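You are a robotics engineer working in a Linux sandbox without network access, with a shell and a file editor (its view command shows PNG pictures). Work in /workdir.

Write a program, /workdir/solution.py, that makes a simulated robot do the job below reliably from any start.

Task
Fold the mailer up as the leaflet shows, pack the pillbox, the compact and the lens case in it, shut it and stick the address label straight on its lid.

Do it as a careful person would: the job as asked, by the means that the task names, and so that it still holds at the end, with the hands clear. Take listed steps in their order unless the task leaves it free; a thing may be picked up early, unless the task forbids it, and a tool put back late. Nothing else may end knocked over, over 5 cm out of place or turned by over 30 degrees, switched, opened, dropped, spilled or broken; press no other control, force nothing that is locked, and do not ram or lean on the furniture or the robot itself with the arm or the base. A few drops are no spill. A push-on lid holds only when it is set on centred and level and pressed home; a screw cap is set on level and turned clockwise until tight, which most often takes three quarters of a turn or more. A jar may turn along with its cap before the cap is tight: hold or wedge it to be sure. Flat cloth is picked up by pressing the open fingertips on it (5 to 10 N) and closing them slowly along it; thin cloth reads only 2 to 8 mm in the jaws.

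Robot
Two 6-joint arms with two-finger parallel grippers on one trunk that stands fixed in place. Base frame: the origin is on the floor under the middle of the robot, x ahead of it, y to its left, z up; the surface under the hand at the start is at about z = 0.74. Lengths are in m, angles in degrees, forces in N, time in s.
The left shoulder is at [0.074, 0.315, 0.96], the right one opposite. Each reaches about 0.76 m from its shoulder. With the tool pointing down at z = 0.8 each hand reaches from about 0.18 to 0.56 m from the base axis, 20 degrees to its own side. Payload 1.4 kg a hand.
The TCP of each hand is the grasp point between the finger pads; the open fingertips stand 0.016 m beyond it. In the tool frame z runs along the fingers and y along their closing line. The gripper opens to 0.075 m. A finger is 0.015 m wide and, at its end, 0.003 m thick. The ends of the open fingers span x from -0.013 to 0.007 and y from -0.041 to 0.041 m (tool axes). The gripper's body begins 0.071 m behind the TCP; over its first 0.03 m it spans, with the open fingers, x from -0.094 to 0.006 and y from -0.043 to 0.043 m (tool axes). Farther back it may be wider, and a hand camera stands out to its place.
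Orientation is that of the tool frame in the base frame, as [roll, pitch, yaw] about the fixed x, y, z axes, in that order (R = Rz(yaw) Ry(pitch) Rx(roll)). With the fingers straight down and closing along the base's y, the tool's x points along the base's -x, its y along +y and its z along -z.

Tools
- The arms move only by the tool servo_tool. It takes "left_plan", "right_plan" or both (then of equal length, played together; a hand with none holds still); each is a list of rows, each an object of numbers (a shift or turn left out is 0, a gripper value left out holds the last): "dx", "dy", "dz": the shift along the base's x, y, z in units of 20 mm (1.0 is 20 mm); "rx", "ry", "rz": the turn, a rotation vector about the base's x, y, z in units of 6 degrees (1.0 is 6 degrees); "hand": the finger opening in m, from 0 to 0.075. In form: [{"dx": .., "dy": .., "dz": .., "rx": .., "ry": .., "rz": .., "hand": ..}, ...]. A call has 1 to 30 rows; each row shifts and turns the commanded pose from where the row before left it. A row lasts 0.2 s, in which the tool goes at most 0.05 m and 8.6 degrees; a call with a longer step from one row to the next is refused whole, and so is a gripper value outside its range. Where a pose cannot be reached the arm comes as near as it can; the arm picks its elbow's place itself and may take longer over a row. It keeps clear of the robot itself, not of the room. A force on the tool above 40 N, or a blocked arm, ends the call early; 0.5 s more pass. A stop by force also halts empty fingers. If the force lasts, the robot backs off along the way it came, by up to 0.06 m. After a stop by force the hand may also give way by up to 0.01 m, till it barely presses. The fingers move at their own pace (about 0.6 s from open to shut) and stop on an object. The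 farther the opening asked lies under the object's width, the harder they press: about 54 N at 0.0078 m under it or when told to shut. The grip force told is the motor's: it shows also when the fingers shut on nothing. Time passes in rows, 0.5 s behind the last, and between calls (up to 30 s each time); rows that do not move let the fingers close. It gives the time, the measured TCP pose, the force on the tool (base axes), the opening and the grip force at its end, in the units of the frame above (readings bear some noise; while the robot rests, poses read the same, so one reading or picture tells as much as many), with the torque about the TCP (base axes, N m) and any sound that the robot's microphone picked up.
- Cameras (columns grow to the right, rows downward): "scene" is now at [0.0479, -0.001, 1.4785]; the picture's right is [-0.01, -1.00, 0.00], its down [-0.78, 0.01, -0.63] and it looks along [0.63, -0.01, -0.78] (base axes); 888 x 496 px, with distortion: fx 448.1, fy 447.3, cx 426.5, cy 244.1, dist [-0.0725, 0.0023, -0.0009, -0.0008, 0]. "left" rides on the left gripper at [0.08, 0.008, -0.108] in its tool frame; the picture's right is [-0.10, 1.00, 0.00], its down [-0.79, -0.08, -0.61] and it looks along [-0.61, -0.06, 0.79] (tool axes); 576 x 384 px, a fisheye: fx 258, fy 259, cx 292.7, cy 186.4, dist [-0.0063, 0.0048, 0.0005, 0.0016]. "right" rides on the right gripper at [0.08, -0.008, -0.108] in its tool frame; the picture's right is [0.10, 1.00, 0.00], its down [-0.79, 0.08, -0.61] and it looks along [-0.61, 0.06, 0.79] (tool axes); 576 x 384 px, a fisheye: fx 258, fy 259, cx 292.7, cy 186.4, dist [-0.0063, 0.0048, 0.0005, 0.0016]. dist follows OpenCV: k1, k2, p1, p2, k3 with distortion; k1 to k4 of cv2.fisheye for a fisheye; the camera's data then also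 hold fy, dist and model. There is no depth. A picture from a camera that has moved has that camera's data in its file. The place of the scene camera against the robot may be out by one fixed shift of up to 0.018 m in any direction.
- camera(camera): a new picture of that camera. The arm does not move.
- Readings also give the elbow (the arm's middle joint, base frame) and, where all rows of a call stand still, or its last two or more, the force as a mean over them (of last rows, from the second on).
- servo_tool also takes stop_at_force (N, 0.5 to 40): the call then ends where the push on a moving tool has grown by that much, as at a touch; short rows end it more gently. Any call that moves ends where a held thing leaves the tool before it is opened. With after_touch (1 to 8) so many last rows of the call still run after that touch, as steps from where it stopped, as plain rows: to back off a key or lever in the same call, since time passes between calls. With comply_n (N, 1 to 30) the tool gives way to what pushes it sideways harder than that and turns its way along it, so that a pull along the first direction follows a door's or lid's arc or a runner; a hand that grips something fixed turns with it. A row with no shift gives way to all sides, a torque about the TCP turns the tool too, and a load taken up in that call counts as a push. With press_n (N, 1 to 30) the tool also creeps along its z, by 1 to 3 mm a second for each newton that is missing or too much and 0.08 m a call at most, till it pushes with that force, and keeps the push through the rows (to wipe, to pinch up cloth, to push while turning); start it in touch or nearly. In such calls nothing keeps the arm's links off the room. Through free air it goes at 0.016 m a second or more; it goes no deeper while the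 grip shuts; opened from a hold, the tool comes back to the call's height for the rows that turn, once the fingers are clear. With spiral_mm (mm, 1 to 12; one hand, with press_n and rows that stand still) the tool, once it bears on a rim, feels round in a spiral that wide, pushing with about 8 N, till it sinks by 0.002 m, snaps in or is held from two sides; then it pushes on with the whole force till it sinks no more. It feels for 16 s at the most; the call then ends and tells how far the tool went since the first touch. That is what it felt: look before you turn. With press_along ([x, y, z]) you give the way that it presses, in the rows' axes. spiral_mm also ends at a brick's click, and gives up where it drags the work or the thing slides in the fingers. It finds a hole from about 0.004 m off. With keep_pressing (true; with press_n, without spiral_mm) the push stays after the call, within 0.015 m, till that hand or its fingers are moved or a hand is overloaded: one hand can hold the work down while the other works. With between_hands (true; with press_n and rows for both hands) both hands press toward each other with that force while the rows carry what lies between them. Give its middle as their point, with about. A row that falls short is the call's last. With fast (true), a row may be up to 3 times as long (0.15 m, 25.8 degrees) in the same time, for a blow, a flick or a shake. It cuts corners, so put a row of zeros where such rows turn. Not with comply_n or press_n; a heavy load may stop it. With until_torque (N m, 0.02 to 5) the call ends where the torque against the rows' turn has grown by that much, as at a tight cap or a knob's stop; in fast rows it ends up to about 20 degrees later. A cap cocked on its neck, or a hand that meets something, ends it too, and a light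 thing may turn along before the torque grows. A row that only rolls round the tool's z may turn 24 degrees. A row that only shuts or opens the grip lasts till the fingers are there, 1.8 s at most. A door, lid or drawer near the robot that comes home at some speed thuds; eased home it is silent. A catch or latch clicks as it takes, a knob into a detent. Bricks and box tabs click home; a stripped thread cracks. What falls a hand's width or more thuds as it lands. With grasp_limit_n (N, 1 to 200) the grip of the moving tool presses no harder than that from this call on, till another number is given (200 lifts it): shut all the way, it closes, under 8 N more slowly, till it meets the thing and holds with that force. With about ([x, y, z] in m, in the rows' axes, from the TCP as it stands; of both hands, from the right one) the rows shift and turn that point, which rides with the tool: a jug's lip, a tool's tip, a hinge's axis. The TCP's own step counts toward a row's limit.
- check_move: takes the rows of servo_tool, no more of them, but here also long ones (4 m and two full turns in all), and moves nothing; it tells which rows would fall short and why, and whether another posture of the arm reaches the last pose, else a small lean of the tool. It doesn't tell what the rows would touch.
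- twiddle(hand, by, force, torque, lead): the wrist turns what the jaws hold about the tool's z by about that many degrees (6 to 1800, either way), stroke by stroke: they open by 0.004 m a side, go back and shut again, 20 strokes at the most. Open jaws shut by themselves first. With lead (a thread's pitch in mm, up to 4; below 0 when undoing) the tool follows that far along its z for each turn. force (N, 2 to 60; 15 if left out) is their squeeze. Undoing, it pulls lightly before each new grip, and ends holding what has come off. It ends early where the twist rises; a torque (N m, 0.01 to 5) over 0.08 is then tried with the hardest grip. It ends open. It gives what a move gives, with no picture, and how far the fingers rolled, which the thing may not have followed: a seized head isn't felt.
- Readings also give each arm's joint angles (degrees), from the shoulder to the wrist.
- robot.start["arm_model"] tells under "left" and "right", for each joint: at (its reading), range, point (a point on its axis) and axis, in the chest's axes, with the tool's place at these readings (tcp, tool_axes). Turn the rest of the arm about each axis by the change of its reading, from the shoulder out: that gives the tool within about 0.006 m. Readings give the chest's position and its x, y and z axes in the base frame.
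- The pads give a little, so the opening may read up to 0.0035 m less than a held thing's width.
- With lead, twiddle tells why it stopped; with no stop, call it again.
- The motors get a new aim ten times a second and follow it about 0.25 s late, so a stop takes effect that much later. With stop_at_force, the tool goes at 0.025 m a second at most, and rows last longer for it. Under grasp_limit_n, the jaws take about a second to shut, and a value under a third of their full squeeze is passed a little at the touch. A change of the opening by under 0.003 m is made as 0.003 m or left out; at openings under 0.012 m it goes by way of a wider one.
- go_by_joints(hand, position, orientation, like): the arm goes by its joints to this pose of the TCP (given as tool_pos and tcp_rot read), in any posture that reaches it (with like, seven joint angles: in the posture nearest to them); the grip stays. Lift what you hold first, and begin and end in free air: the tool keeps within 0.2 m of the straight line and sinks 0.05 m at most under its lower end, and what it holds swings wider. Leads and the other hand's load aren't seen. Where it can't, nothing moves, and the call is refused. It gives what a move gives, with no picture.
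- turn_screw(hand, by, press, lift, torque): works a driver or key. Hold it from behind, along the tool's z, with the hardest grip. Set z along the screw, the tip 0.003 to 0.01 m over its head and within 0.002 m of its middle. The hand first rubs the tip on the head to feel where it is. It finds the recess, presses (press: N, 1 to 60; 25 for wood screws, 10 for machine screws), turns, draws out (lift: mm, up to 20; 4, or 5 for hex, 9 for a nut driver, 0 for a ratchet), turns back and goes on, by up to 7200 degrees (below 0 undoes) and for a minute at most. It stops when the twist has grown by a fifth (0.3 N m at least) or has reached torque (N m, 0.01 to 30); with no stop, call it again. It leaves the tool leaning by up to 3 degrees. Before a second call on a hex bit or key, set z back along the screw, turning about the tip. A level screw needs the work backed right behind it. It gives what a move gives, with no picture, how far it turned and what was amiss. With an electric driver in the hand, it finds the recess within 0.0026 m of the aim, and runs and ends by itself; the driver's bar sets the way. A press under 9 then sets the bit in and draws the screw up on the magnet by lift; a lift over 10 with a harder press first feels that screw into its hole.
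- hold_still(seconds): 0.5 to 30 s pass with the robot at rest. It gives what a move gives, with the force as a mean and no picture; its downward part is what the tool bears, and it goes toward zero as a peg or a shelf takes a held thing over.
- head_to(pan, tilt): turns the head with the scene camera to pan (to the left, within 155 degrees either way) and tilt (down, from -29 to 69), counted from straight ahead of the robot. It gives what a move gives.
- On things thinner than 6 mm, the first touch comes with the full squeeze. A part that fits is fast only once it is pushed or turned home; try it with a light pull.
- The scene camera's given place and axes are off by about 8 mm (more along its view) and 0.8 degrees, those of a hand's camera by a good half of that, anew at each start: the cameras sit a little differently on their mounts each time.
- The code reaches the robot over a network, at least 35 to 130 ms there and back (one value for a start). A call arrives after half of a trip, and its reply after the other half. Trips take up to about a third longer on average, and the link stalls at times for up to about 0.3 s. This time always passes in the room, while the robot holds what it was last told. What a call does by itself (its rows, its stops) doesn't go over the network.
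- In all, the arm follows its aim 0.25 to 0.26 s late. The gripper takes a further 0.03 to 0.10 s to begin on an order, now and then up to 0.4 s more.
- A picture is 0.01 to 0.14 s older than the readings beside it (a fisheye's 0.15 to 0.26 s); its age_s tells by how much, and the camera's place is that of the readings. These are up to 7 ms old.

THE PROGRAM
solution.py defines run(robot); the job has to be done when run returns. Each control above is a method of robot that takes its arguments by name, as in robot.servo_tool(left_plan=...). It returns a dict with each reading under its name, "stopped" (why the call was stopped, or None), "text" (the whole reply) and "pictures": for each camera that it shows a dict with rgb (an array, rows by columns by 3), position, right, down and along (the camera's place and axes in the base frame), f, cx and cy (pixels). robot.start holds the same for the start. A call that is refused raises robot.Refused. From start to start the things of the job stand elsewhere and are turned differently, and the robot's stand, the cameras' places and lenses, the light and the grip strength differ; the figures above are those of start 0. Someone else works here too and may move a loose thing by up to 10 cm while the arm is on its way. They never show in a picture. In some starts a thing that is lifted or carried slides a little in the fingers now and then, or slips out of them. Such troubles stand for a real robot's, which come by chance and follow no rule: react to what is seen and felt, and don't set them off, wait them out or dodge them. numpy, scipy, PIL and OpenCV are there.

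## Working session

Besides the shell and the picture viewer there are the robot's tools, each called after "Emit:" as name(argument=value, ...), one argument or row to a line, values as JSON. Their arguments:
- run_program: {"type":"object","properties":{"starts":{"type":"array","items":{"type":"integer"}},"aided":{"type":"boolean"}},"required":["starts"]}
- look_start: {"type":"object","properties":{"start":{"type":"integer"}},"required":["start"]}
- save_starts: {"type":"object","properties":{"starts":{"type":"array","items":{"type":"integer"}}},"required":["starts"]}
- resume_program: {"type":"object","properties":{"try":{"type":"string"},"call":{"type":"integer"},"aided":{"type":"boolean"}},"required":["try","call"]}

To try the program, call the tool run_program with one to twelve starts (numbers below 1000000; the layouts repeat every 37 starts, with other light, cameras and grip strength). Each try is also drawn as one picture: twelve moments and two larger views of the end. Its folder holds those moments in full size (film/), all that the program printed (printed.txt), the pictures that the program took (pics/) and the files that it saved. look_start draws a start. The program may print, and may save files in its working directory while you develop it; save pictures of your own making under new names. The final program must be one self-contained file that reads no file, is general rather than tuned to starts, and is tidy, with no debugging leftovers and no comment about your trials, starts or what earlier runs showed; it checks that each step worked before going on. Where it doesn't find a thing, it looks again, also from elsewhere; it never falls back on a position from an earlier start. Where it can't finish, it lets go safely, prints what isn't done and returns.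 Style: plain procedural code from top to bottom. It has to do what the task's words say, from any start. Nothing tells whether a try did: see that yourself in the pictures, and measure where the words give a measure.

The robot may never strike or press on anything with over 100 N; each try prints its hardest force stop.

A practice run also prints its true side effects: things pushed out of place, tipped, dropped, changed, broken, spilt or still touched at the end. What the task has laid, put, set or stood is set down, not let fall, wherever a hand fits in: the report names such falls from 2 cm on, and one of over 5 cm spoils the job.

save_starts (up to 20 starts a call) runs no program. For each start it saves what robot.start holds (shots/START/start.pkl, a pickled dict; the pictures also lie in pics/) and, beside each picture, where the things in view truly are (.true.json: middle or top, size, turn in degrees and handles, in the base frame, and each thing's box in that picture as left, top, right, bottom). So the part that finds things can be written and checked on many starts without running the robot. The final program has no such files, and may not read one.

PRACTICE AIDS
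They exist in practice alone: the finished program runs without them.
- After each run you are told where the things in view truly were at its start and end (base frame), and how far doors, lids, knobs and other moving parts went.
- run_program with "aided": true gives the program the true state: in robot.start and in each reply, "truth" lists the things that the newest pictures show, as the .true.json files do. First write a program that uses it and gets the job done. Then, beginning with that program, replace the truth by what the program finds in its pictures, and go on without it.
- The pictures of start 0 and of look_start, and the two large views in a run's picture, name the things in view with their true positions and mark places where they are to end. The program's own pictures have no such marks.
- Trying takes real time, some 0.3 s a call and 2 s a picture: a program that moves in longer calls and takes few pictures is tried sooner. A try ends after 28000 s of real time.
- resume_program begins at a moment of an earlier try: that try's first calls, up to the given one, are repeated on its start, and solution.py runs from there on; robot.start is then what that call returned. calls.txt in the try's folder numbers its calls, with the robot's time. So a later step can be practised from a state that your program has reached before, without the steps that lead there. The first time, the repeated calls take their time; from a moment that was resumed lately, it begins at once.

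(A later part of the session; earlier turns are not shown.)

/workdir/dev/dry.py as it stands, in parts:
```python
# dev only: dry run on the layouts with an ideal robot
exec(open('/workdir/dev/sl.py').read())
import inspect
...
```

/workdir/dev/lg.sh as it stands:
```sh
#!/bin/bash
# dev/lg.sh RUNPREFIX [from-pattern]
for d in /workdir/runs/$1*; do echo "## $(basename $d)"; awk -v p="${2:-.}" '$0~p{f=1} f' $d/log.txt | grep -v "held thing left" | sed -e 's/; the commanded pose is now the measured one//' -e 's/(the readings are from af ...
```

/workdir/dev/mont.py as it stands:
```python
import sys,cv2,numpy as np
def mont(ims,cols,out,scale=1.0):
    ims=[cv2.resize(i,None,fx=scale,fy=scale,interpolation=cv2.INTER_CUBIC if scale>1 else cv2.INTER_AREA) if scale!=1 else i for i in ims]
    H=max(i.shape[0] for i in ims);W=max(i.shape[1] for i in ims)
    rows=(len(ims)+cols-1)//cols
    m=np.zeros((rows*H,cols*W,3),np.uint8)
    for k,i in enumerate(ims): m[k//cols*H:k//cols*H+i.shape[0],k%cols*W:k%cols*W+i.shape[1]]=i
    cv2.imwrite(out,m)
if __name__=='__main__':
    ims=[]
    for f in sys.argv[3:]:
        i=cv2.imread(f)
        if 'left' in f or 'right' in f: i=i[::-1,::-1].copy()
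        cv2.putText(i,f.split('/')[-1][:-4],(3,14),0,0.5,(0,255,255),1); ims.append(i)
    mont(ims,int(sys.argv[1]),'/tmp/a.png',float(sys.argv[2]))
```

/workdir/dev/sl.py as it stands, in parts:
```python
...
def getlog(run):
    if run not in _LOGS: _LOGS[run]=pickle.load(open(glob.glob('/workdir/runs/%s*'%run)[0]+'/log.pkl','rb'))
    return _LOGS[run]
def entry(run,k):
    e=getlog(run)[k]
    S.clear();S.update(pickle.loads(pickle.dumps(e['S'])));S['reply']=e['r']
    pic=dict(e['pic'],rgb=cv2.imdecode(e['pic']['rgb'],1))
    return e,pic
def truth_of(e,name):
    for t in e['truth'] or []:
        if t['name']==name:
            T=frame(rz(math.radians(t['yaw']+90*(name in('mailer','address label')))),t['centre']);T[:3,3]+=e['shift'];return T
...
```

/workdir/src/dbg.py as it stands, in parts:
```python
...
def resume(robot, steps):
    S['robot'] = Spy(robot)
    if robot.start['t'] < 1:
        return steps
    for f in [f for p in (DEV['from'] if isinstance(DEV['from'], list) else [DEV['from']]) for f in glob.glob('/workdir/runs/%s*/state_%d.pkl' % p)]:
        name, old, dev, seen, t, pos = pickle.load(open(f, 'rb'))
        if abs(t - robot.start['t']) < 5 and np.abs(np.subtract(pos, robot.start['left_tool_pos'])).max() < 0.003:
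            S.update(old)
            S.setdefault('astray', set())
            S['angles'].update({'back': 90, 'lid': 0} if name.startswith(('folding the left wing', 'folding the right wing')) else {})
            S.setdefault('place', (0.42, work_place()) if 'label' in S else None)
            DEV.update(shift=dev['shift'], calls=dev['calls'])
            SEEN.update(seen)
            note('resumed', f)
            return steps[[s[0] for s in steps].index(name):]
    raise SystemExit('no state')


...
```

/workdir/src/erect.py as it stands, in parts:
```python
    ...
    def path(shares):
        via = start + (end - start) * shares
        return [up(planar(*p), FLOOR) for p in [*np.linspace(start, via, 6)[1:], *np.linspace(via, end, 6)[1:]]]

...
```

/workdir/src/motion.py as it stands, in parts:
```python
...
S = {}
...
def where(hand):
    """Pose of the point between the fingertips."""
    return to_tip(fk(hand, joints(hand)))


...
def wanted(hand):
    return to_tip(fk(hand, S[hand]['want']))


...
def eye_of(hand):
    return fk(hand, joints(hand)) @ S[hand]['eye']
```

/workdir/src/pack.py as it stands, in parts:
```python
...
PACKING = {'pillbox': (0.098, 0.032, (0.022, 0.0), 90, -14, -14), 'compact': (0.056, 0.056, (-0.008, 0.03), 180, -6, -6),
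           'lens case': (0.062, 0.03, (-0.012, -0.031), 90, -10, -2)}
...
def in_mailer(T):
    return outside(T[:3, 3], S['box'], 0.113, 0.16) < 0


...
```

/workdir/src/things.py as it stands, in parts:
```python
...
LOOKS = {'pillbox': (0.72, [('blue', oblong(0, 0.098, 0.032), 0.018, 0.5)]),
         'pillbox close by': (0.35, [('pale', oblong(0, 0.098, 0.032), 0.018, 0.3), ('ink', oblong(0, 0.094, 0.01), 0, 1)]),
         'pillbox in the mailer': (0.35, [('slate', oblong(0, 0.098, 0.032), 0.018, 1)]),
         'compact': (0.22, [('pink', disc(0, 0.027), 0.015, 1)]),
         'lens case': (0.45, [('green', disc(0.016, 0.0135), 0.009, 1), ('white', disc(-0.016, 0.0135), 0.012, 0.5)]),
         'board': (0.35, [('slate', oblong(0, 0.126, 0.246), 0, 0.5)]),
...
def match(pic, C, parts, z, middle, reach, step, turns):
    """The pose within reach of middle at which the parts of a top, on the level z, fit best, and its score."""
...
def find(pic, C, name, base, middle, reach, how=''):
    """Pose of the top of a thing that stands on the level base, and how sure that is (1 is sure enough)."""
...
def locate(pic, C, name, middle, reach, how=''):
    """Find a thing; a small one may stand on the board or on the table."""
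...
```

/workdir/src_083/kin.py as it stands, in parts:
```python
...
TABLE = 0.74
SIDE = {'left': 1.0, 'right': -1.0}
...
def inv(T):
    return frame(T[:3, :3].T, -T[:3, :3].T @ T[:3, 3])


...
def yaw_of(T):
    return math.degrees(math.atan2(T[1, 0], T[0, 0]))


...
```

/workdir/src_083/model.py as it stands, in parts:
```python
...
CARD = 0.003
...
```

```bash
cd /workdir && cat > dev/ends.py <<'E'
# python3 dev/ends.py RUNPREFIX : last scene picture of each try, cropped round the mailer
import sys,glob,cv2,os
sys.path.append('/workdir/dev')
from mont import mont
ims=[]
for p in sys.argv[1:]:
  for d in sorted(glob.glob('/workdir/runs/%s*'%p)):
    f=sorted(glob.glob(d+'/pics/*scene.png'),key=lambda f:int(os.path.basename(f).split('_')[0]))[-1]
    i=cv2.imread(f)[200:380,340:580].copy()
    i=cv2.resize(i,None,fx=2,fy=2,interpolation=cv2.INTER_CUBIC)
    cv2.putText(i,os.path.basename(d),(3,16),0,0.6,(0,255,255),1);ims.append(i)
mont(ims,min(4,len(ims)),'/tmp/a.png',1.0)
E
python3 dev/ends.py 086
```

```text
(no output)
```

View /tmp/a.png

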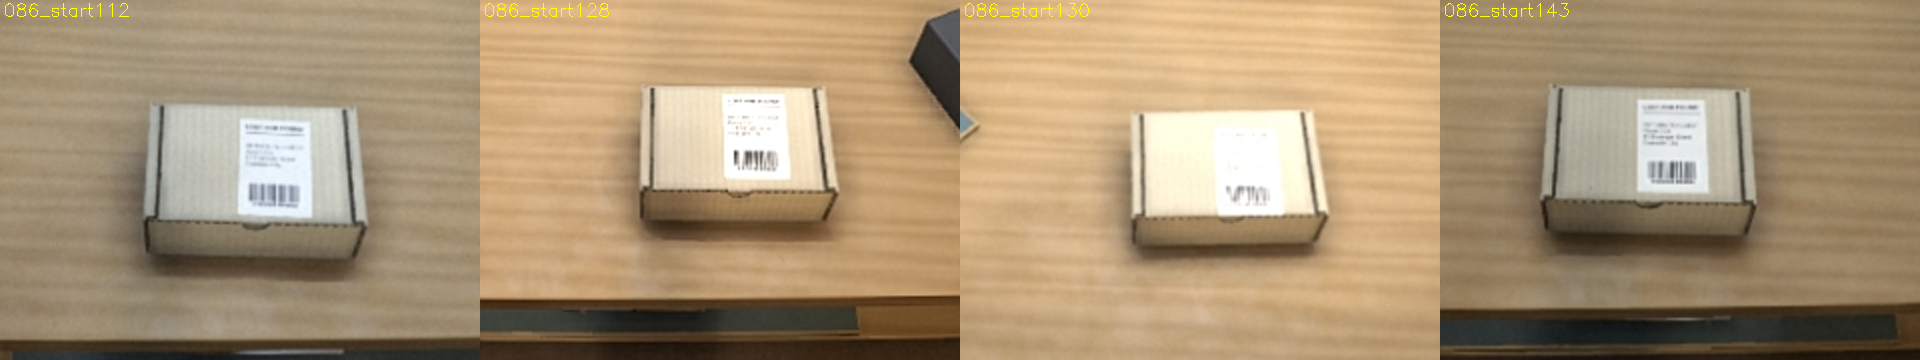

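```bash
cd /workdir; bash dev/lg.sh 086_start128 'packing the pillbox' 160 | head -32; bash dev/lg.sh 086_start130 'locking the left' 190 | head -26
```

```text
## 086_start128
428/783 ===== packing the pillbox 23:44:52
430/784 look 75 q 0.45/0.45 err [-2.  -1.1] 0 lid=-3()
432/784 spot board 2.20 [639. 343. 750.] 32 
432/784 spot pillbox 1.37 [678. 266. 768.] 30 err [-1.1  0.2] -2
432/784 spot compact 3.38 [634. 336. 767.] 0 err [-3.1  2.2] -32
432/784 spot lens case 2.11 [595. 405. 767.] 34 err [0.9 3.2] 2
436/794 hover pillbox 1.62 [3. 2. 0.] 2.0
443/804 gripped pillbox 0.0317 38 False
455/822 look 79 q 0.45/0.45 err [-2.  -0.9] 0 lid=-2()
457/822 spot board 2.17 [639. 343. 750.] 32 
457/822 spot pillbox 1.83 [397. 168. 758.] -2 err [-3.1  0.2] 0
457/822 spot compact 3.39 [635. 336. 767.] 0 err [-2.1  2.2] -32
457/822 spot lens case 2.11 [595. 405. 767.] 34 err [-0.1  3.2] 2
459/829 hover pillbox 1.80 [3. 0. 0.] 0.0
464/838 gripped pillbox 0.0317 26 True
468/846 TROUBLE the pillbox has slipped from the fingers
469/846   pic 83 scene trouble |
480/863 look 84 q 0.45/0.45 err [-2.  -0.6] 0
482/866 look 85 q 0.45/0.45 err [-1.8 -0.6] 0 lid=-2()
484/866 spot board 2.19 [639. 343. 750.] 32 
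484/866 spot pillbox 1.78 [423. 147. 758.] 89 err [-1.1  0.2] 1
484/866 spot compact 3.39 [635. 336. 767.] 0 err [-2.1  2.2] -32
484/866 spot lens case 2.12 [595. 405. 767.] 34 err [-0.1  3.2] 2
488/876 hover pillbox 1.89 [1. 2. 0.] 179.0
491/883 gripped pillbox 0.0317 26 True
494/890 look 89 q 0.53/0.53 err [-1.5 -1.3] 1
500/897   pic 90 left held |
507/913   pic 91 scene  | box 423 -2 -2 tilt 0
507/913 look 91 q 0.47/0.47 err [-1.8 -1.3] 0 lid=-3()
508/913 packed pillbox 1.96 [29.1 -2. ] 85.9 out -21.3
509/916 ===== packing the compact 23:47:03
## 086_start130
375/666 ===== locking the left side wall 23:42:16
384/679   pic 69 scene  | front=88 box 422 -50 -1 tilt 0
384/679 look 69 q 0.48/0.48 err [-2.2  0.7] -1
390/690 clamped a flap 0.0021 51.8
402/714   pic 70 left  | box 425 -51 -1 tilt 0
402/714 >> 70 astride left at [36.5 83.7 36.7] off [ 5.5 -0.8 15.7] rot [-0.  -2.3  1.6] Fz 14.1 g 0.015 9.5 [90.5, 33.5, 131.2]
403/715 SAID stopped in row 5 (left hand): the force on the tool passed its limit at 40 N 
405/717 >> 71 creased left at [41.  83.  23.5] off [-0.2 -1.1  0.5] rot [-0.1 -0.1 -0.2] Fz 0.2 g 0.0144 1.3 [90.4, 48.1, 124.0]
410/724 narrow 0.0099 0.0102 4.5
414/730 SAID heard: click, click
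415/730 >> 72 press 14 left at [41.2 83.7 15.5] off [ 0.2 -1.1  4.5] rot [ 0.5 -0.3  0.6] Fz 19.9 g 0.0096 2.5 [90.2, 80.3, 100.1]
419/736 >> 73 press 23 left at [37.  78.3 10.4] off [-4.  -6.2 -0.6] rot [-1.2  0.4 -0.5] Fz 27.5 g 0.0228 1.7 [90.4, 87.7, 92.6]
421/739 >> 74 press 26 left at [34.5 79.6  6.6] off [-6.5 -4.9 -4.4] rot [-1.   0.9 -0.6] Fz 28.8 g 0.0228 2.2 [90.4, 87.4, 92.6]
425/745 >> 75 left left at [ 22.5  84.2 106. ] off [ 1.5 -0.3  2. ] rot [-0.3 -0.2  0.2] Fz -5.0 g 0.0456 0.1 [89.6, 86.7, 92.6]
430/753 look 76 q 0.44/0.44 err [-1.  -0.4] -0 lo=88() back=88() lid=0(-1)
431/756 ===== packing the pillbox 23:45:03
433/757 look 77 q 0.43/0.43 err [-0.8  0.1] -1 lid=-2(-1)
435/757 spot board 2.10 [538. 297. 750.] -45 err [-1.2  4.6] 0
435/757 spot pillbox 1.24 [604. 354. 768.] -44 err [5.8 0.6] 0
435/757 spot compact 3.35 [546. 298. 767.] 0 err [3.8 1.6] 45
435/757 spot lens case 1.99 [490. 242. 767.] 135 err [3.8 2.6] 0
439/766 hover pillbox 1.50 [-11.   8.   0.] -2.0
446/775 gripped pillbox 0.0312 26 True
450/784 look 81 q 0.47/0.47 err [-0.5  0.1] -1
456/790   pic 82 left held |
```

```bash
cd /workdir && cat > /tmp/q5.py <<'E'
exec(open('/workdir/dev/sl.py').read())
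for run in ('084_start54','085_start39','085_start42','085_start56','085_start65','086_start112','086_start128','086_start130','086_start143'):
    LG=getlog(run);k=[k for k,e in enumerate(LG) if e['tag']=='under'][-1]
    kh=max(j for j in range(k) if LG[j]['cam']=='right')
    e,pic=entry(run,kh);H,_=locate(pic,eye_of('right'),'label',S['label'][:2,3],0.03)
    e,pic=entry(run,k);C=eye_of('right');out=[]
    for dz in np.arange(-0.012,0.0121,0.002):
        T,s=match(pic,C,LOOKS['label'][1][:1],0.815+dz,H[:2,3],0.02,0.001,yaw_of(H)+np.arange(-4,4.1,1))
        out.append((s,dz,T))
    s,dz,T=max(out,key=lambda o:o[0]);T0=out[6][2]
    print(run,'z0',(inv(H)@T0)[:3,3]*1000,'%.0f'%yaw_of(inv(H)@T0),'best',(inv(H)@T)[:3,3]*1000,'%.0f'%yaw_of(inv(H)@T),['%.2f'%o[0] for o in out[::2]],'hand',(inv(H)@where('right'))[:3,3]*1000,(inv(H)@wanted('right'))[:3,3]*1000)
E
python3 /tmp/q5.py; grep -h "hover label\|calibrated\|shift" runs/086*/log.txt | cut -c1-160
```

```text
084_start54 z0 [ 3.6 -1.7  0. ] -0 best [ 9.4 -1.  -2. ] -2 ['0.45', '0.62', '0.73', '0.74', '0.70', '0.65', '0.60'] hand [-18.   -1.    0.7] [-18.   -2.1   2.1]
085_start39 z0 [4.4 0.8 0. ] 0 best [ 5.6  1.5 -2. ] 0 ['0.45', '0.60', '0.71', '0.71', '0.66', '0.61', '0.56'] hand [-16.9  -2.8   4. ] [-17.5  -2.8   2.7]
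085_start42 z0 [2.5 3.7 0. ] -0 best [2.5 3.7 0. ] -0 ['0.37', '0.51', '0.62', '0.66', '0.63', '0.58', '0.53'] hand [-19.9   2.4   3.7] [-20.5   1.3   5.7]
085_start56 z0 [5.2 2.2 0. ] 1 best [5.2 2.2 0. ] 1 ['0.38', '0.45', '0.58', '0.66', '0.63', '0.60', '0.56'] hand [-19.5   1.3   3.6] [-19.3   2.1   4.6]
085_start65 z0 [2.9 2.9 0. ] -0 best [ 8.7  3.  -4. ] -0 ['0.52', '0.70', '0.76', '0.72', '0.66', '0.61', '0.56'] hand [-18.4   0.9   6.2] [-19.3   2.1   4.6]
086_start112 z0 [ 6.  -0.1  0. ] -2 best [ 3.  -1.1  2. ] -2 ['0.29', '0.42', '0.57', '0.70', '0.71', '0.66', '0.60'] hand [-17.5  -4.1   3.2] [-17.5  -2.8   2.7]
086_start128 z0 [3.5 2.8 0. ] -0 best [ 8.9  2.6 -4. ] -0 ['0.44', '0.61', '0.71', '0.68', '0.63', '0.58', '0.54'] hand [-20.3   3.1   4.8] [-19.3   2.1   4.6]
086_start130 z0 [4.7 3.5 0. ] 1 best [4.7 3.5 0. ] 1 ['0.31', '0.41', '0.52', '0.57', '0.54', '0.51', '0.49'] hand [-18.2   8.3   4.6] [-19.3   2.1   4.6]
086_start143 z0 [ 1.5 -3.8  0. ] 0 best [ 3.4 -2.6 -2. ] 0 ['0.43', '0.60', '0.73', '0.76', '0.73', '0.68', '0.62'] hand [-18.3  -2.3   2.9] [-17.5  -2.8   2.7]
49/77 calibrated [284, 224, 241, 243, 205, 248, 268, 274, 231, 274, 272, 257, 208, 251] 0.84 [ 478.6 -102.8  741.5] 55.83374822726658
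49/77 calibrated [282, 224, 241, 243, 205, 247, 267, 270, 227, 274, 272, 256, 206, 250] 0.84 [ 478.7 -102.8  741.5] 55.831085548926026
49/77 calibrated [283, 224, 241, 243, 205, 247, 266, 270, 227, 274, 272, 256, 206, 250] 0.84 [ 478.6 -102.8  741.5] 55.83559673219105
49/77 shift [11.6 -2.8  0. ] yaw 0.8
722/1153 hover label 1.93 [1. 1. 0.] 2.0 err [ 0.4 -1.2] 3
50/83 calibrated [272, 224, 266, 288, 280, 235, 298, 281, 237, 277, 295, 269, 216, 294] 0.86 [437.1  69.  741.5] -4.373210252563027
50/83 calibrated [271, 224, 265, 288, 279, 234, 298, 281, 236, 276, 294, 269, 214, 294] 0.86 [437.1  68.9 741.5] -4.383780705485004
50/83 calibrated [271, 223, 265, 287, 279, 235, 298, 280, 237, 276, 293, 269, 214, 294] 0.86 [437.1  68.8 741.5] -4.382437491375851
50/83 shift [-0.9  1.8  0. ] yaw -0.4
730/1231 hover label 1.79 [-3. -1.  0.] -0.0 err [-5.1 -6.8] 2
49/78 calibrated [286, 269, 301, 253, 280, 213, 275, 252, 210, 242, 244, 211, 197, 284] 0.77 [ 397.2 -109.6  741.5] -16.611009872486957
49/78 calibrated [285, 267, 300, 253, 279, 213, 275, 250, 209, 241, 245, 211, 197, 284] 0.76 [ 397.2 -109.6  741.5] -16.630453219655788
49/78 calibrated [285, 268, 300, 253, 279, 213, 275, 251, 210, 241, 245, 211, 197, 283] 0.77 [ 397.2 -109.6  741.5] -16.623256288224983
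49/78 shift [ 4.2 -4.6  0. ] yaw -0.6
708/1137 hover label 1.63 [-2. -1.  0.] 0.0 err [-6.2 -5.4] 0
53/87 calibrated [232, 262, 276, 321, 242, 181, 289, 274, 240, 268, 249, 267, 267, 271] 0.82 [ 462.7 -102.3  741.5] 28.33084346237081
53/87 calibrated [231, 261, 276, 320, 242, 181, 288, 273, 238, 267, 249, 265, 266, 271] 0.81 [ 462.6 -102.4  741.5] 28.33142679998056
53/87 calibrated [232, 263, 276, 320, 242, 180, 287, 274, 238, 268, 250, 265, 266, 271] 0.81 [ 462.6 -102.3  741.5] 28.32871661718013
53/87 shift [8.6 9.7 0. ] yaw 1.3
733/1226 hover label 2.23 [-5.  5.  0.] 0.0 err [3.4 1.3] 0
```

```bash
cd /workdir && grep -n -A4 "gripped pillbox 0.0317 26" runs/086_start128/log.txt | head -8 | cut -c1-220; sed -n 464,470p runs/086_start128/calls.txt; grep -B3 -A2 "slipped" runs/08[0-3]*/log.txt | cut -c1-220 | head -20; cat > /tmp/q6.py <<'E'
exec(open('/workdir/dev/sl.py').read())
import os
for d in sorted(glob.glob('/workdir/runs/08[036]*')):
    run=os.path.basename(d)
    try: LG=getlog(run)
    except Exception: continue
    T=open(d+'/log.txt').read()
    m=re.search(r'(\d+)/\d+ ===== packing the pillbox',T);n=re.search(r'(\d+)/\d+ ===== folding the left wing',T)
    if not m or not n: continue
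    out=[]
    for k,e in enumerate(LG):
        if e['cam']=='scene' and int(m.group(1))<e['call']<=int(n.group(1)) and min(abs(e['r'][h+'_tool_pos'][1]) for h in SIDE)>0.35 and LG[k-1]['call']==e['call']-1 and LG[k-2]['call']!=e['call']-2:
            e,pic=entry(run,k);row=''
            for name in PACKING:
                P,sure=find(pic,S['scene'],name,TABLE+CARD,S['box'][:2,3],0.06,' in the mailer')
                G=truth_of(e,name);inside_=G is not None and in_mailer(G)
                row+=' %s%.2f%s'%('*' if inside_ else '',sure,'' if in_mailer(P) else 'o')
            out.append(row)
    print(run,' |'.join(out))
E
python3 /tmp/q6.py
```

```text
138:464/838 gripped pillbox 0.0317 26 True
139-466/844 SAID stopped in row 16 (left hand): the held thing left the tool; the commanded pose is now the measured one
140-468/846 TROUBLE the pillbox has slipped from the fingers
141-469/846   pic 83 scene trouble |
142-480/863 look 84 q 0.45/0.45 err [-2.  -0.6] 0
--
149:491/883 gripped pillbox 0.0317 26 True
150-494/890 look 89 q 0.53/0.53 err [-1.5 -1.3] 1
464 837.7 s servo_tool
465 839.2 s servo_tool
466 844.0 s servo_tool
467 845.0 s servo_tool
468 846.5 s servo_tool
469 846.6 s camera
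470 847.9 s servo_tool
runs/080_start42/log.txt-474/870 hover pillbox 0.44 [ 1. -5.  0.] -9.0
runs/080_start42/log.txt-480/878 gripped pillbox 0.0317 26 True
runs/080_start42/log.txt-482/880 SAID stopped in row 2 (left hand): the held thing left the tool; the commanded pose is now the measured one
runs/080_start42/log.txt:484/887 TROUBLE the pillbox has slipped from the fingers
runs/080_start42/log.txt-485/887   pic 67 scene trouble |
runs/080_start42/log.txt-496/902 look 68 q 0.55/0.55 err [-1.5  1.3] -2
083_start38  0.00o 0.00o 0.42 | *2.18 0.00o 0.40 | *2.17 0.00o 0.45 | *1.98 *2.23 0.40 | *2.02 *2.25 0.42 | *2.06 *2.15 *1.34
083_start54  0.00o 0.00o 0.37 | 0.00o 0.00o 0.42 | *2.27 0.00o 0.40 | *2.25 0.00o 0.39 | *1.39 *2.88 0.42 | *1.41 *2.82 0.45 | *1.72 *2.85 *1.23
086_start112  0.00 0.00o 0.49 | *2.45 0.00o 0.42 | *2.46 0.00o 0.42 | *1.75 *2.77 0.42 | *1.75 *2.84 0.42 | *1.90 *2.58 *1.20
086_start128  0.00o 0.01o 0.42 | 0.00o 0.01o 0.43 | 0.50 0.02o 0.39 | *1.96 0.01o 0.43 | *1.96 0.02o 0.43 | *1.85 *1.87 0.36 | *1.85 *1.88 0.35 | *1.61 *1.84 *1.24
086_start130  0.00o 0.00o 0.35 | *2.65 0.00o 0.41 | *2.67 0.00o 0.45 | *1.80 *2.68 0.34 | *1.80 *2.68 0.37 | *2.30 *2.43 *1.30
086_start143  0.00 0.00o 0.41 | 0.00 0.00o 0.35 | *2.12 0.00o 0.45 | *2.12 0.00o 0.48 | *2.00 *2.08 0.52 | *2.01 *2.16 0.48 | *2.16 *1.93 *1.23
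```

```bash
cd /workdir && ls && wc -l src/*.py && cat src/label.py
```

```text
__pycache__
dev
pics
runs
shots
solution.py
src
src_080
src_083
start0
   53 src/cam.py
  140 src/card.py
  152 src/dbg.py
  476 src/erect.py
   72 src/flat.py
    5 src/head.py
  144 src/kin.py
  145 src/label.py
  143 src/look.py
   73 src/main.py
   78 src/model.py
  284 src/motion.py
  135 src/pack.py
  130 src/shut.py
   96 src/things.py
   27 src/tips.py
 2153 total


LID_TOP = 0.0645
LABEL_Y = -0.018
NEAR_RIGHT_HAND = up(planar(0.42, -0.1), FLOOR)


def pinch(heading, pitch, lean, x=0.0, z=0.0, gap=0.0):
    """In the label's axes: the hand leaning back from its free end, with the foremost corner of the lower fingertip
    at x and z from where it pinches."""
    s, corner = 1 if heading > 180 else -1, -0.013 if pitch < 0 else 0.007
    return pose((x - 0.028, -s * (corner + 0.003), z), heading, pitch, s * lean, (corner, s * gap / 2, 0))


def peel_keys(L, heading, pitch, lean):
    """Down before the label's free end, under it, shut on it, and up."""
    rows = (((-12, -0.034, 0.05, 0.04), (-3, -0.034, 0.012, 0.04), (0, -0.034, -0.013, 0.04)), ((0, -0.002, -0.013, 0.04),),
            ((0, -0.001, -0.005, 0.018), (0, 0, 0, 0.0)), ((0, 0.005, 0.02, 0.0), (0, 0.015, 0.045, 0.0), (-8, 0.02, 0.1, 0.0)))
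    return [[(L @ pinch(heading, pitch, lean + more, x, z, gap), gap) for more, x, z, gap in part] for part in rows]


def lay_key(B, held, slope, z=0.0, x=0.0, gap=0.0):
    """The hand, which has the pose held on the label, with the label's far end on the lid and the rest of it rising
    at a slope."""
    edge = apply(held, [(-0.013, 0, 0), (0.007, 0, 0)])[:, 0].max()
    a, length = math.radians(slope), 0.045 - edge
    chord = length * (1 - 0.07 * (1 - slope / 49) ** 2)
    tilt = frame(ry(math.pi / 4), (0.045 + x - chord * math.cos(a), LABEL_Y, LID_TOP + z + length * math.sin(a)))
    return B @ tilt @ frame(None, (-edge, 0, gap / 2)) @ held, gap


def best_pinch(L):
    """The heading, pitch and lean with which the right hand reaches the label on the feeder, and where the mailer
    has to stand for the hand to lay the label on."""
    ways = [(270, pitch) for pitch in (-10, 0, -18, 10)] + [(90, -22), (90, -30)]
    choices = itertools.product(enumerate(ways), enumerate((45, 38, 31)), enumerate((S['box'], NEAR_RIGHT_HAND)))
    for (_, way), (_, lean), (_, B) in sorted(choices, key=lambda c: c[0][0] + 1.5 * c[1][0] + 2.2 * c[2][0]):
        poses = [T for part in peel_keys(L, *way, lean) for T, _ in part]
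        wrists = np.array([apply(T, (-0.044, 0, -0.182))[:2] for T in poses])
        laying = [lay_key(B, pinch(*way, 90), *row)[0] for row in ((49, 0.06), (3, 0, -0.045))]
        if (reach_margin('right', poses) > 0.05 and reach_margin('right', laying) > 0.09
                and np.linalg.norm(wrists - (0.06, -0.3), axis=1).min() > 0.16 and passable('right', poses)):
            note('pinch', way, lean, B is NEAR_RIGHT_HAND)  #dev
            return (*way, lean), B
    raise Failed('the label is out of reach')


def shove(B):
    """Push the shut mailer to the right with both fingertips of the left hand."""
    T = pose((0, 0.102, 0.022), 90, 32)
    approach('left', [(moved(T, 0, 0.04, 0.1), 0.07), moved(T, 0, 0.015)])
    play('left', [T])
    S['box'] = B
    play('left', [T, moved(T, 0, 0.02)], 0.08)
    play('left', [moved(T, 0, 0.06, 0.1)], 0.15)
    park('left')
    look()


def peel_label():
    """Peel the label off the feeder with the right hand. Gives the hand's pose on the label."""
    spot('right', 'label')
    L = S['label']
    views = [moved(pose(L[:3, 3], heading, pitch), -0.02, 0, 0.075) for pitch in (20, 32, 42, 5) for heading in (200, 180)]
    view = max(views, key=lambda T: min(reach_margin('right', [T, up(T, 0.04)]), 0.1))
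    move(0.18, right=[(up(view, 0.04), WIDE), view])
    settle('right', within=0.002, tries=2)
    way, B = best_pinch(L)
    if B is NEAR_RIGHT_HAND:
        shove(B)
    seen, sure = locate(picture('right'), eye_of('right'), 'label', L[:2, 3], 0.03)
    note('hover label %.2f' % sure, (seen - L)[:3, 3] * 1000, '%.1f' % yaw_of(inv(L) @ seen), miss(seen, 'address label'))  #dev
    if sure < 1 or np.linalg.norm(seen[:2, 3] - L[:2, 3]) > 0.025:
        raise Failed('the feeder was moved')
    down, under, close, off = peel_keys(seen, *way)
    move(right=down)
    settle('right')
    move(0.03, right=under)
    settle('right', tries=2)
    peek('under', 'right')  #dev
    move(0.02, 3, dict(grasp_limit_n=200), right=close)
    squeeze('right')
    move(0.03, right=off)
    left_over = locate(picture('right'), eye_of('right'), 'label', seen[:2, 3], 0.015)[1]
    note('peeled', width('right'), '%.2f' % left_over)  #dev
    if left_over > 1.2:
        raise Failed('the label was missed')
    return pinch(*way[:2], 90)


def lay_label(held):
    """Touch the hanging label's far end to the lid, lay the rest down toward the robot, and slip the fingers off it."""
    has_moved()
    at = partial(lay_key, S['box'], held)
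    move(right=[at(49, 0.06), at(49, 0.02)])
    settle('right')
    peek('over')  #dev
    move(0.03, 2, right=[at(slope) for slope in (47, 38, 28, 18, 8, 3)])
    way_in = [pose((0.03, 0.22, 0.14), 110, 35), pose((0.045, 0.11, 0.11), 75, 50)]
    play('left', [(way_in[0], 0.0), way_in[1]], 0.15)
    hold('left', pose((0.033, LABEL_Y + 0.006, LID_TOP + 0.001), 70, 52, 0, PADS), 8, 0.03)
    peek('pressed')  #dev
    move(0.03, 2, right=[at(3, gap=0.012)])
    move(0.03, right=[at(3, 0.001, -0.02, 0.012), at(3, 0.001, -0.045, 0.012)])
    lift_off('left', 0.03)
    play('left', way_in[::-1], 0.15)
    park('left')
    move(right=[at(3, 0.06, -0.05, 0.012)])
    park('right')


def label_on_lid():
    """The label's pose in the mailer's axes, or None if it is not on the lid."""
    look()
    base = FLOOR + LID_TOP - STANDS['label'][0]
    T, sure = find(picture('scene'), S['scene'], 'label', base, S['box'][:2, 3], 0.06, ' on the lid')
    note('on lid %.2f' % sure, (inv(S['box']) @ T)[:2, 3] * 1000, '%.1f' % yaw_of(inv(S['box']) @ T), miss(T, 'address label'))  #dev
    return inv(S['box']) @ T if sure > 1 else None


def press_label(L):
    """Press the label on all along, with both fingertips."""
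    hand = 'left' if (S['box'] @ L)[1, 3] > 0 else 'right'
    for along, high in ((0.034, 0.05), (0.012, 0.01), (-0.01, 0.01), (-0.032, 0.01)):
        x, y, _ = apply(L, (along, 0, 0))
        T = pose((np.clip(x, -0.045, 0.045), y * SIDE[hand], LID_TOP + 0.001), 180, 25, 0, PADS)
        play(hand, [(up(T, high), 0.036), up(T, 0.008)], 0.15)
        play(hand, [T, (None, None, (0, 0, -12))], 0.04, 3)
        play(hand, [(up(T, 0.01), None, NO_PUSH)])
    lift_off(hand, 0.05)
    park(hand)


def stick_label():
    park('left', 'right')
    L = label_on_lid()
    if L is None:
        lay_label(peel_label())
        L = label_on_lid()
    if L is None:
        raise Failed('the label is not on the lid')
    press_label(L)
    L = label_on_lid()
    if L is None or abs(yaw_of(L)) > 10:
        raise Failed('the label is not straight on the lid')
```

```bash
cd /workdir && cat src/head.py src/main.py src/things.py && cat dev/build.py
```

```text
"""Fold a mailer up, pack three things in it, shut it and stick its address label on.

The arms and cameras are first calibrated on the flat blank. From then on the scene camera follows the mailer with a
model of its panels; each step looks at what it has done, and is tried again if that falls short.
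"""


def back_off(hand):
    relax(hand, min(width(hand) + 0.02, WIDE))
    T = wanted(hand)
    rise = np.clip(0.95 - T[2, 3], 0.04, 0.11)
    ways = [up(T, rise), moved(T, -0.03, 0, rise), T @ frame(None, (0, 0, -rise))]
    move(0.08, **{hand: max(ways, key=lambda way: min(reach_margin(hand, [blend(T, way, 0.5), way]), 0.02))})
    aim_at(hand, wanted(hand))
    park(hand)


def retreat():
    """Let go safely of whatever is held, and bring both hands back, the higher one first."""
    hands = sorted(SIDE, key=lambda hand: -where(hand)[2, 3])
    moves = [set_aside] * (S.get('load') is not None) + [partial(back_off, hand) for hand in hands]
    for _ in range(2):
        for act in moves[:]:
            with contextlib.suppress(Failed, S['robot'].Refused):
                act()
                moves.remove(act)


def attempt(step, free=None, tries=3):
    """Do a step. Where it fails, stand back, look at how the mailer and its free flaps are now, and try again."""
    for left in range(tries, 0, -1):
        try:
            return step()
        except (Failed, S['robot'].Refused) as trouble:
            note('TROUBLE', trouble)  #dev
            peek('trouble')  #dev
            retreat()
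            if left == 1:
                raise
            if free is not None:
                look(free=free)


def job():
    """The steps in their order: what each is, how it is done, and which flaps it may leave anywhere within a range."""
    walls = {'front': (-3, 115), 'back': (-3, 95)}
    steps = [('finding the blank', get_bearings, None), ('finding the board and the feeder', find_stands, {}),
             ('raising the back wall', fold_back, walls), ('raising the front wall', fold_front, walls)]
    for hand in ('right', 'left'):
        name = hand + ' inner'
        steps.append(('lifting the %s side' % hand, partial(pry_up, hand, INNER, name, 32), {name: (-3, 75)}))
    for hand in ('left', 'right'):
        ears = {'%s %s ear' % (hand, wall): (-60, 120) for wall in walls}
        steps.append(('folding the %s ears in' % hand, partial(fold_ears, hand), {**walls, **ears}))
    for hand, step in (('right', fold_first_side), ('left', fold_second_side)):
        side = {hand + ' outer': (-3, 93), hand + ' inner': (0, 100)}
        steps.append(('locking the %s side wall' % hand, partial(lock_side, hand, step), {**side, **walls}))
    steps += [('packing the ' + name, partial(pack, name), {}) for name in PACKING]
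    lid = {'lid': (-15, 93), 'tuck': (-20, 100)}
    steps += [('folding the %s wing in' % hand, partial(fold_wing, hand), lid) for hand in SIDE]
    return steps + [('shutting the lid', shut, lid), ('sticking the label on', stick_label, {})]


def run(robot):
    begin(robot)
    steps = job()
    steps = resume(robot, steps)  #dev
    for k, (name, step, free) in enumerate(steps):
        checkpoint(name)  #dev
        try:
            attempt(step, free)
        except (Failed, robot.Refused) as trouble:
            print('Stopped at %s: %s.' % (name, trouble))
            print('Not done: %s.' % ', '.join(name for name, _, _ in steps[k:]))
            finish()  #dev
            return
    finish()  #dev
    print('The mailer is packed, shut and labelled.')


def disc(x, r):
    return [(x + r * math.cos(a), r * math.sin(a)) for a in np.arange(24) * math.pi / 12]


def oblong(x, length, width):
    return [(x + i * length / 2, j * width / 2) for i, j in ((1, 1), (-1, 1), (-1, -1), (1, -1))]


def tints(view):
    """How much each pixel has of each tint; the view's colours are shares of the table's."""
    r, g, b, ink = np.moveaxis(view + np.float32((0.03, 0.03, 0.03, 0)), -1, 0)
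    pale, deep = np.clip((b / r - 1.45) / 0.25, 0, 1), np.clip((b / r - 1.65) / 0.3, 0, 1)
    return {'pink': np.clip((np.minimum(r, b) / g - 1) / 0.6, 0, 1), 'green': np.clip((g / np.maximum(r, 0.78 * b) - 1.03) / 0.4, 0, 1),
            'blue': deep * b / 1.7, 'slate': deep * np.minimum(b / 0.7, 1), 'pale': pale * np.minimum(b / 1.3, 1),
            'ink': pale * np.minimum(ink / 0.1, 2), 'white': np.minimum(b, 2 * r) / 1.5, 'cool': np.clip(b / r, 1.35, 2)}


# For each thing: the height of its top, and how far either way it may be turned.
STANDS = {'pillbox': (0.018, 90), 'compact': (0.017, 0), 'lens case': (0.017, 180), 'board': (0.01, 90), 'label': (0.075, 90)}
# How things look: the least score to trust, and the parts of the top, each as (tint, outline, how far down the tint
# goes, how much it counts against the part when seen beside it).
LOOKS = {'pillbox': (0.72, [('blue', oblong(0, 0.098, 0.032), 0.018, 0.5)]),
         'pillbox close by': (0.35, [('pale', oblong(0, 0.098, 0.032), 0.018, 0.3), ('ink', oblong(0, 0.094, 0.01), 0, 1)]),
         'pillbox in the mailer': (0.35, [('slate', oblong(0, 0.098, 0.032), 0.018, 1)]),
         'compact': (0.22, [('pink', disc(0, 0.027), 0.015, 1)]),
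         'lens case': (0.45, [('green', disc(0.016, 0.0135), 0.009, 1), ('white', disc(-0.016, 0.0135), 0.012, 0.5)]),
         'board': (0.35, [('slate', oblong(0, 0.126, 0.246), 0, 0.5)]),
         'label': (0.35, [('white', oblong(0, 0.09, 0.06), 0, 1), ('slate', oblong(0.072, 0.045, 0.11), 0, 0)]),
         'label on the lid': (0.06, [('cool', oblong(0, 0.09, 0.06), 0, 1), ('ink', oblong(0, 0.08, 0.05), 0, 1)])}


def plan_view(pic, C, x, y, z):
    """The picture laid on the level z over the grid of x and y: its colours in shares of the table's, and its thin dark strokes."""
    grid = np.stack(np.broadcast_arrays(x[:, None], y, z), -1)
    rgb = pic['rgb'].astype(np.float32)
    r, g, b = np.moveaxis(rgb, -1, 0) + 1
    wood = (r > 1.12 * g) & (g > 1.25 * b) & (r > 0.35 * np.percentile(r, 95))
    table = np.median(rgb[wood], 0) if wood.mean() > 0.03 else np.percentile(r, 70) * np.array([1, 0.78, 0.52])
    level = cv2.GaussianBlur(g + b, (0, 0), 0.6)
    ink = cv2.GaussianBlur(1 - level / cv2.morphologyEx(level, cv2.MORPH_CLOSE, np.ones((5, 5))), (0, 0), 0.8)
    return sample(np.dstack([rgb / table, ink]).astype(np.float32), project(pic, C, grid))


def match(pic, C, parts, z, middle, reach, step, turns):
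    """The pose within reach of middle at which the parts of a top, on the level z, fit best, and its score."""
    half = int((max(np.linalg.norm(part[1], axis=1).max() for part in parts) + 0.03) / step)
    line = np.arange(-half - int(reach / step), half + int(reach / step) + 1) * step
    tint = tints(plan_view(pic, C, middle[0] + line, middle[1] + line, z))
    slant = np.clip((C[:2, 3] - middle) / (C[2, 3] - z), -1, 1)

    def area(points):
        corners = cv2.convexHull(np.round((points[:, ::-1] / step + half) * 16).astype(np.int32))
        return cv2.fillPoly(np.zeros((2 * half + 1,) * 2, np.uint8), [corners], 255, cv2.LINE_AA, 4).astype(np.float32)

    def mean(colour, mask):
        return cv2.matchTemplate(tint[colour], mask / mask.sum(), cv2.TM_CCORR)

    best = (None, -9)
    for turn in turns:
        R, score = rz(math.radians(turn)), 1
        for colour, outline, depth, against in parts:
            top = np.array(outline) @ R[:2, :2].T
            whole = np.r_[top, top + depth * slant]
            beside = np.maximum(*(mean(colour, area(np.r_[whole, whole + side * R[:2, 1]]) - area(whole)) for side in (0.006, -0.006)))
            score = score * np.maximum(mean(colour, area(top)) - against * beside, 0) ** (1 / len(parts))
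        i, j = np.unravel_index(score.argmax(), score.shape)
        if score[i, j] > best[1]:
            best = frame(R, (middle[0] + line[half + i], middle[1] + line[half + j], z)), float(score[i, j])
    return best


def find(pic, C, name, base, middle, reach, how=''):
    """Pose of the top of a thing that stands on the level base, and how sure that is (1 is sure enough)."""
    (height, turn), (least, parts) = STANDS[name], LOOKS.get(name + how, LOOKS[name])
    T, _ = match(pic, C, parts, base + height, middle, reach, 0.003, np.arange(-turn, turn + 1, 6))
    turns = yaw_of(T) + (np.arange(-6, 6.1, 0.5) if turn else np.zeros(1))
    T, score = match(pic, C, parts, base + height, T[:2, 3], 0.008, 0.001, turns)
    return T, score / least


def outside(points, T, length, breadth):
    """How far the nearest of the points is from an oblong; below 0 if inside."""
    d = np.abs(apply(inv(T), points)[..., :2]) - (length / 2, breadth / 2)
    return np.min(np.linalg.norm(np.maximum(d, 0), axis=-1) + np.minimum(d.max(-1), 0))


def locate(pic, C, name, middle, reach, how=''):
    """Find a thing; a small one may stand on the board or on the table."""
    if name not in ('board', 'label'):
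        T, sure = find(pic, C, name, TABLE + STANDS['board'][0], middle, reach, how)
        if outside(T[:3, 3], S['board'], 0.13, 0.25) < 0:
            return T, sure
        middle, reach = T[:2, 3], 0.02
    return find(pic, C, name, TABLE, middle, reach, how)
import sys,re,py_compile
ORDER=['kin','cam','model','tips','motion','flat','card','things','look','erect','pack','shut','label','main']
text=''.join(open(f'/workdir/src/{f}.py').read() for f in ORDER)
if 'final' in sys.argv:
    text=open('/workdir/src/head.py').read()+''.join(l for l in text.splitlines(True) if not l.rstrip().endswith('#dev'))
else:
    text+=open('/workdir/src/dbg.py').read()
    for a in sys.argv[1:]:
        text+='\n'+a+'\n'
open('/workdir/solution.py','w').write(text)
py_compile.compile('/workdir/solution.py',doraise=True)
print(len(text.splitlines()),'lines')
```

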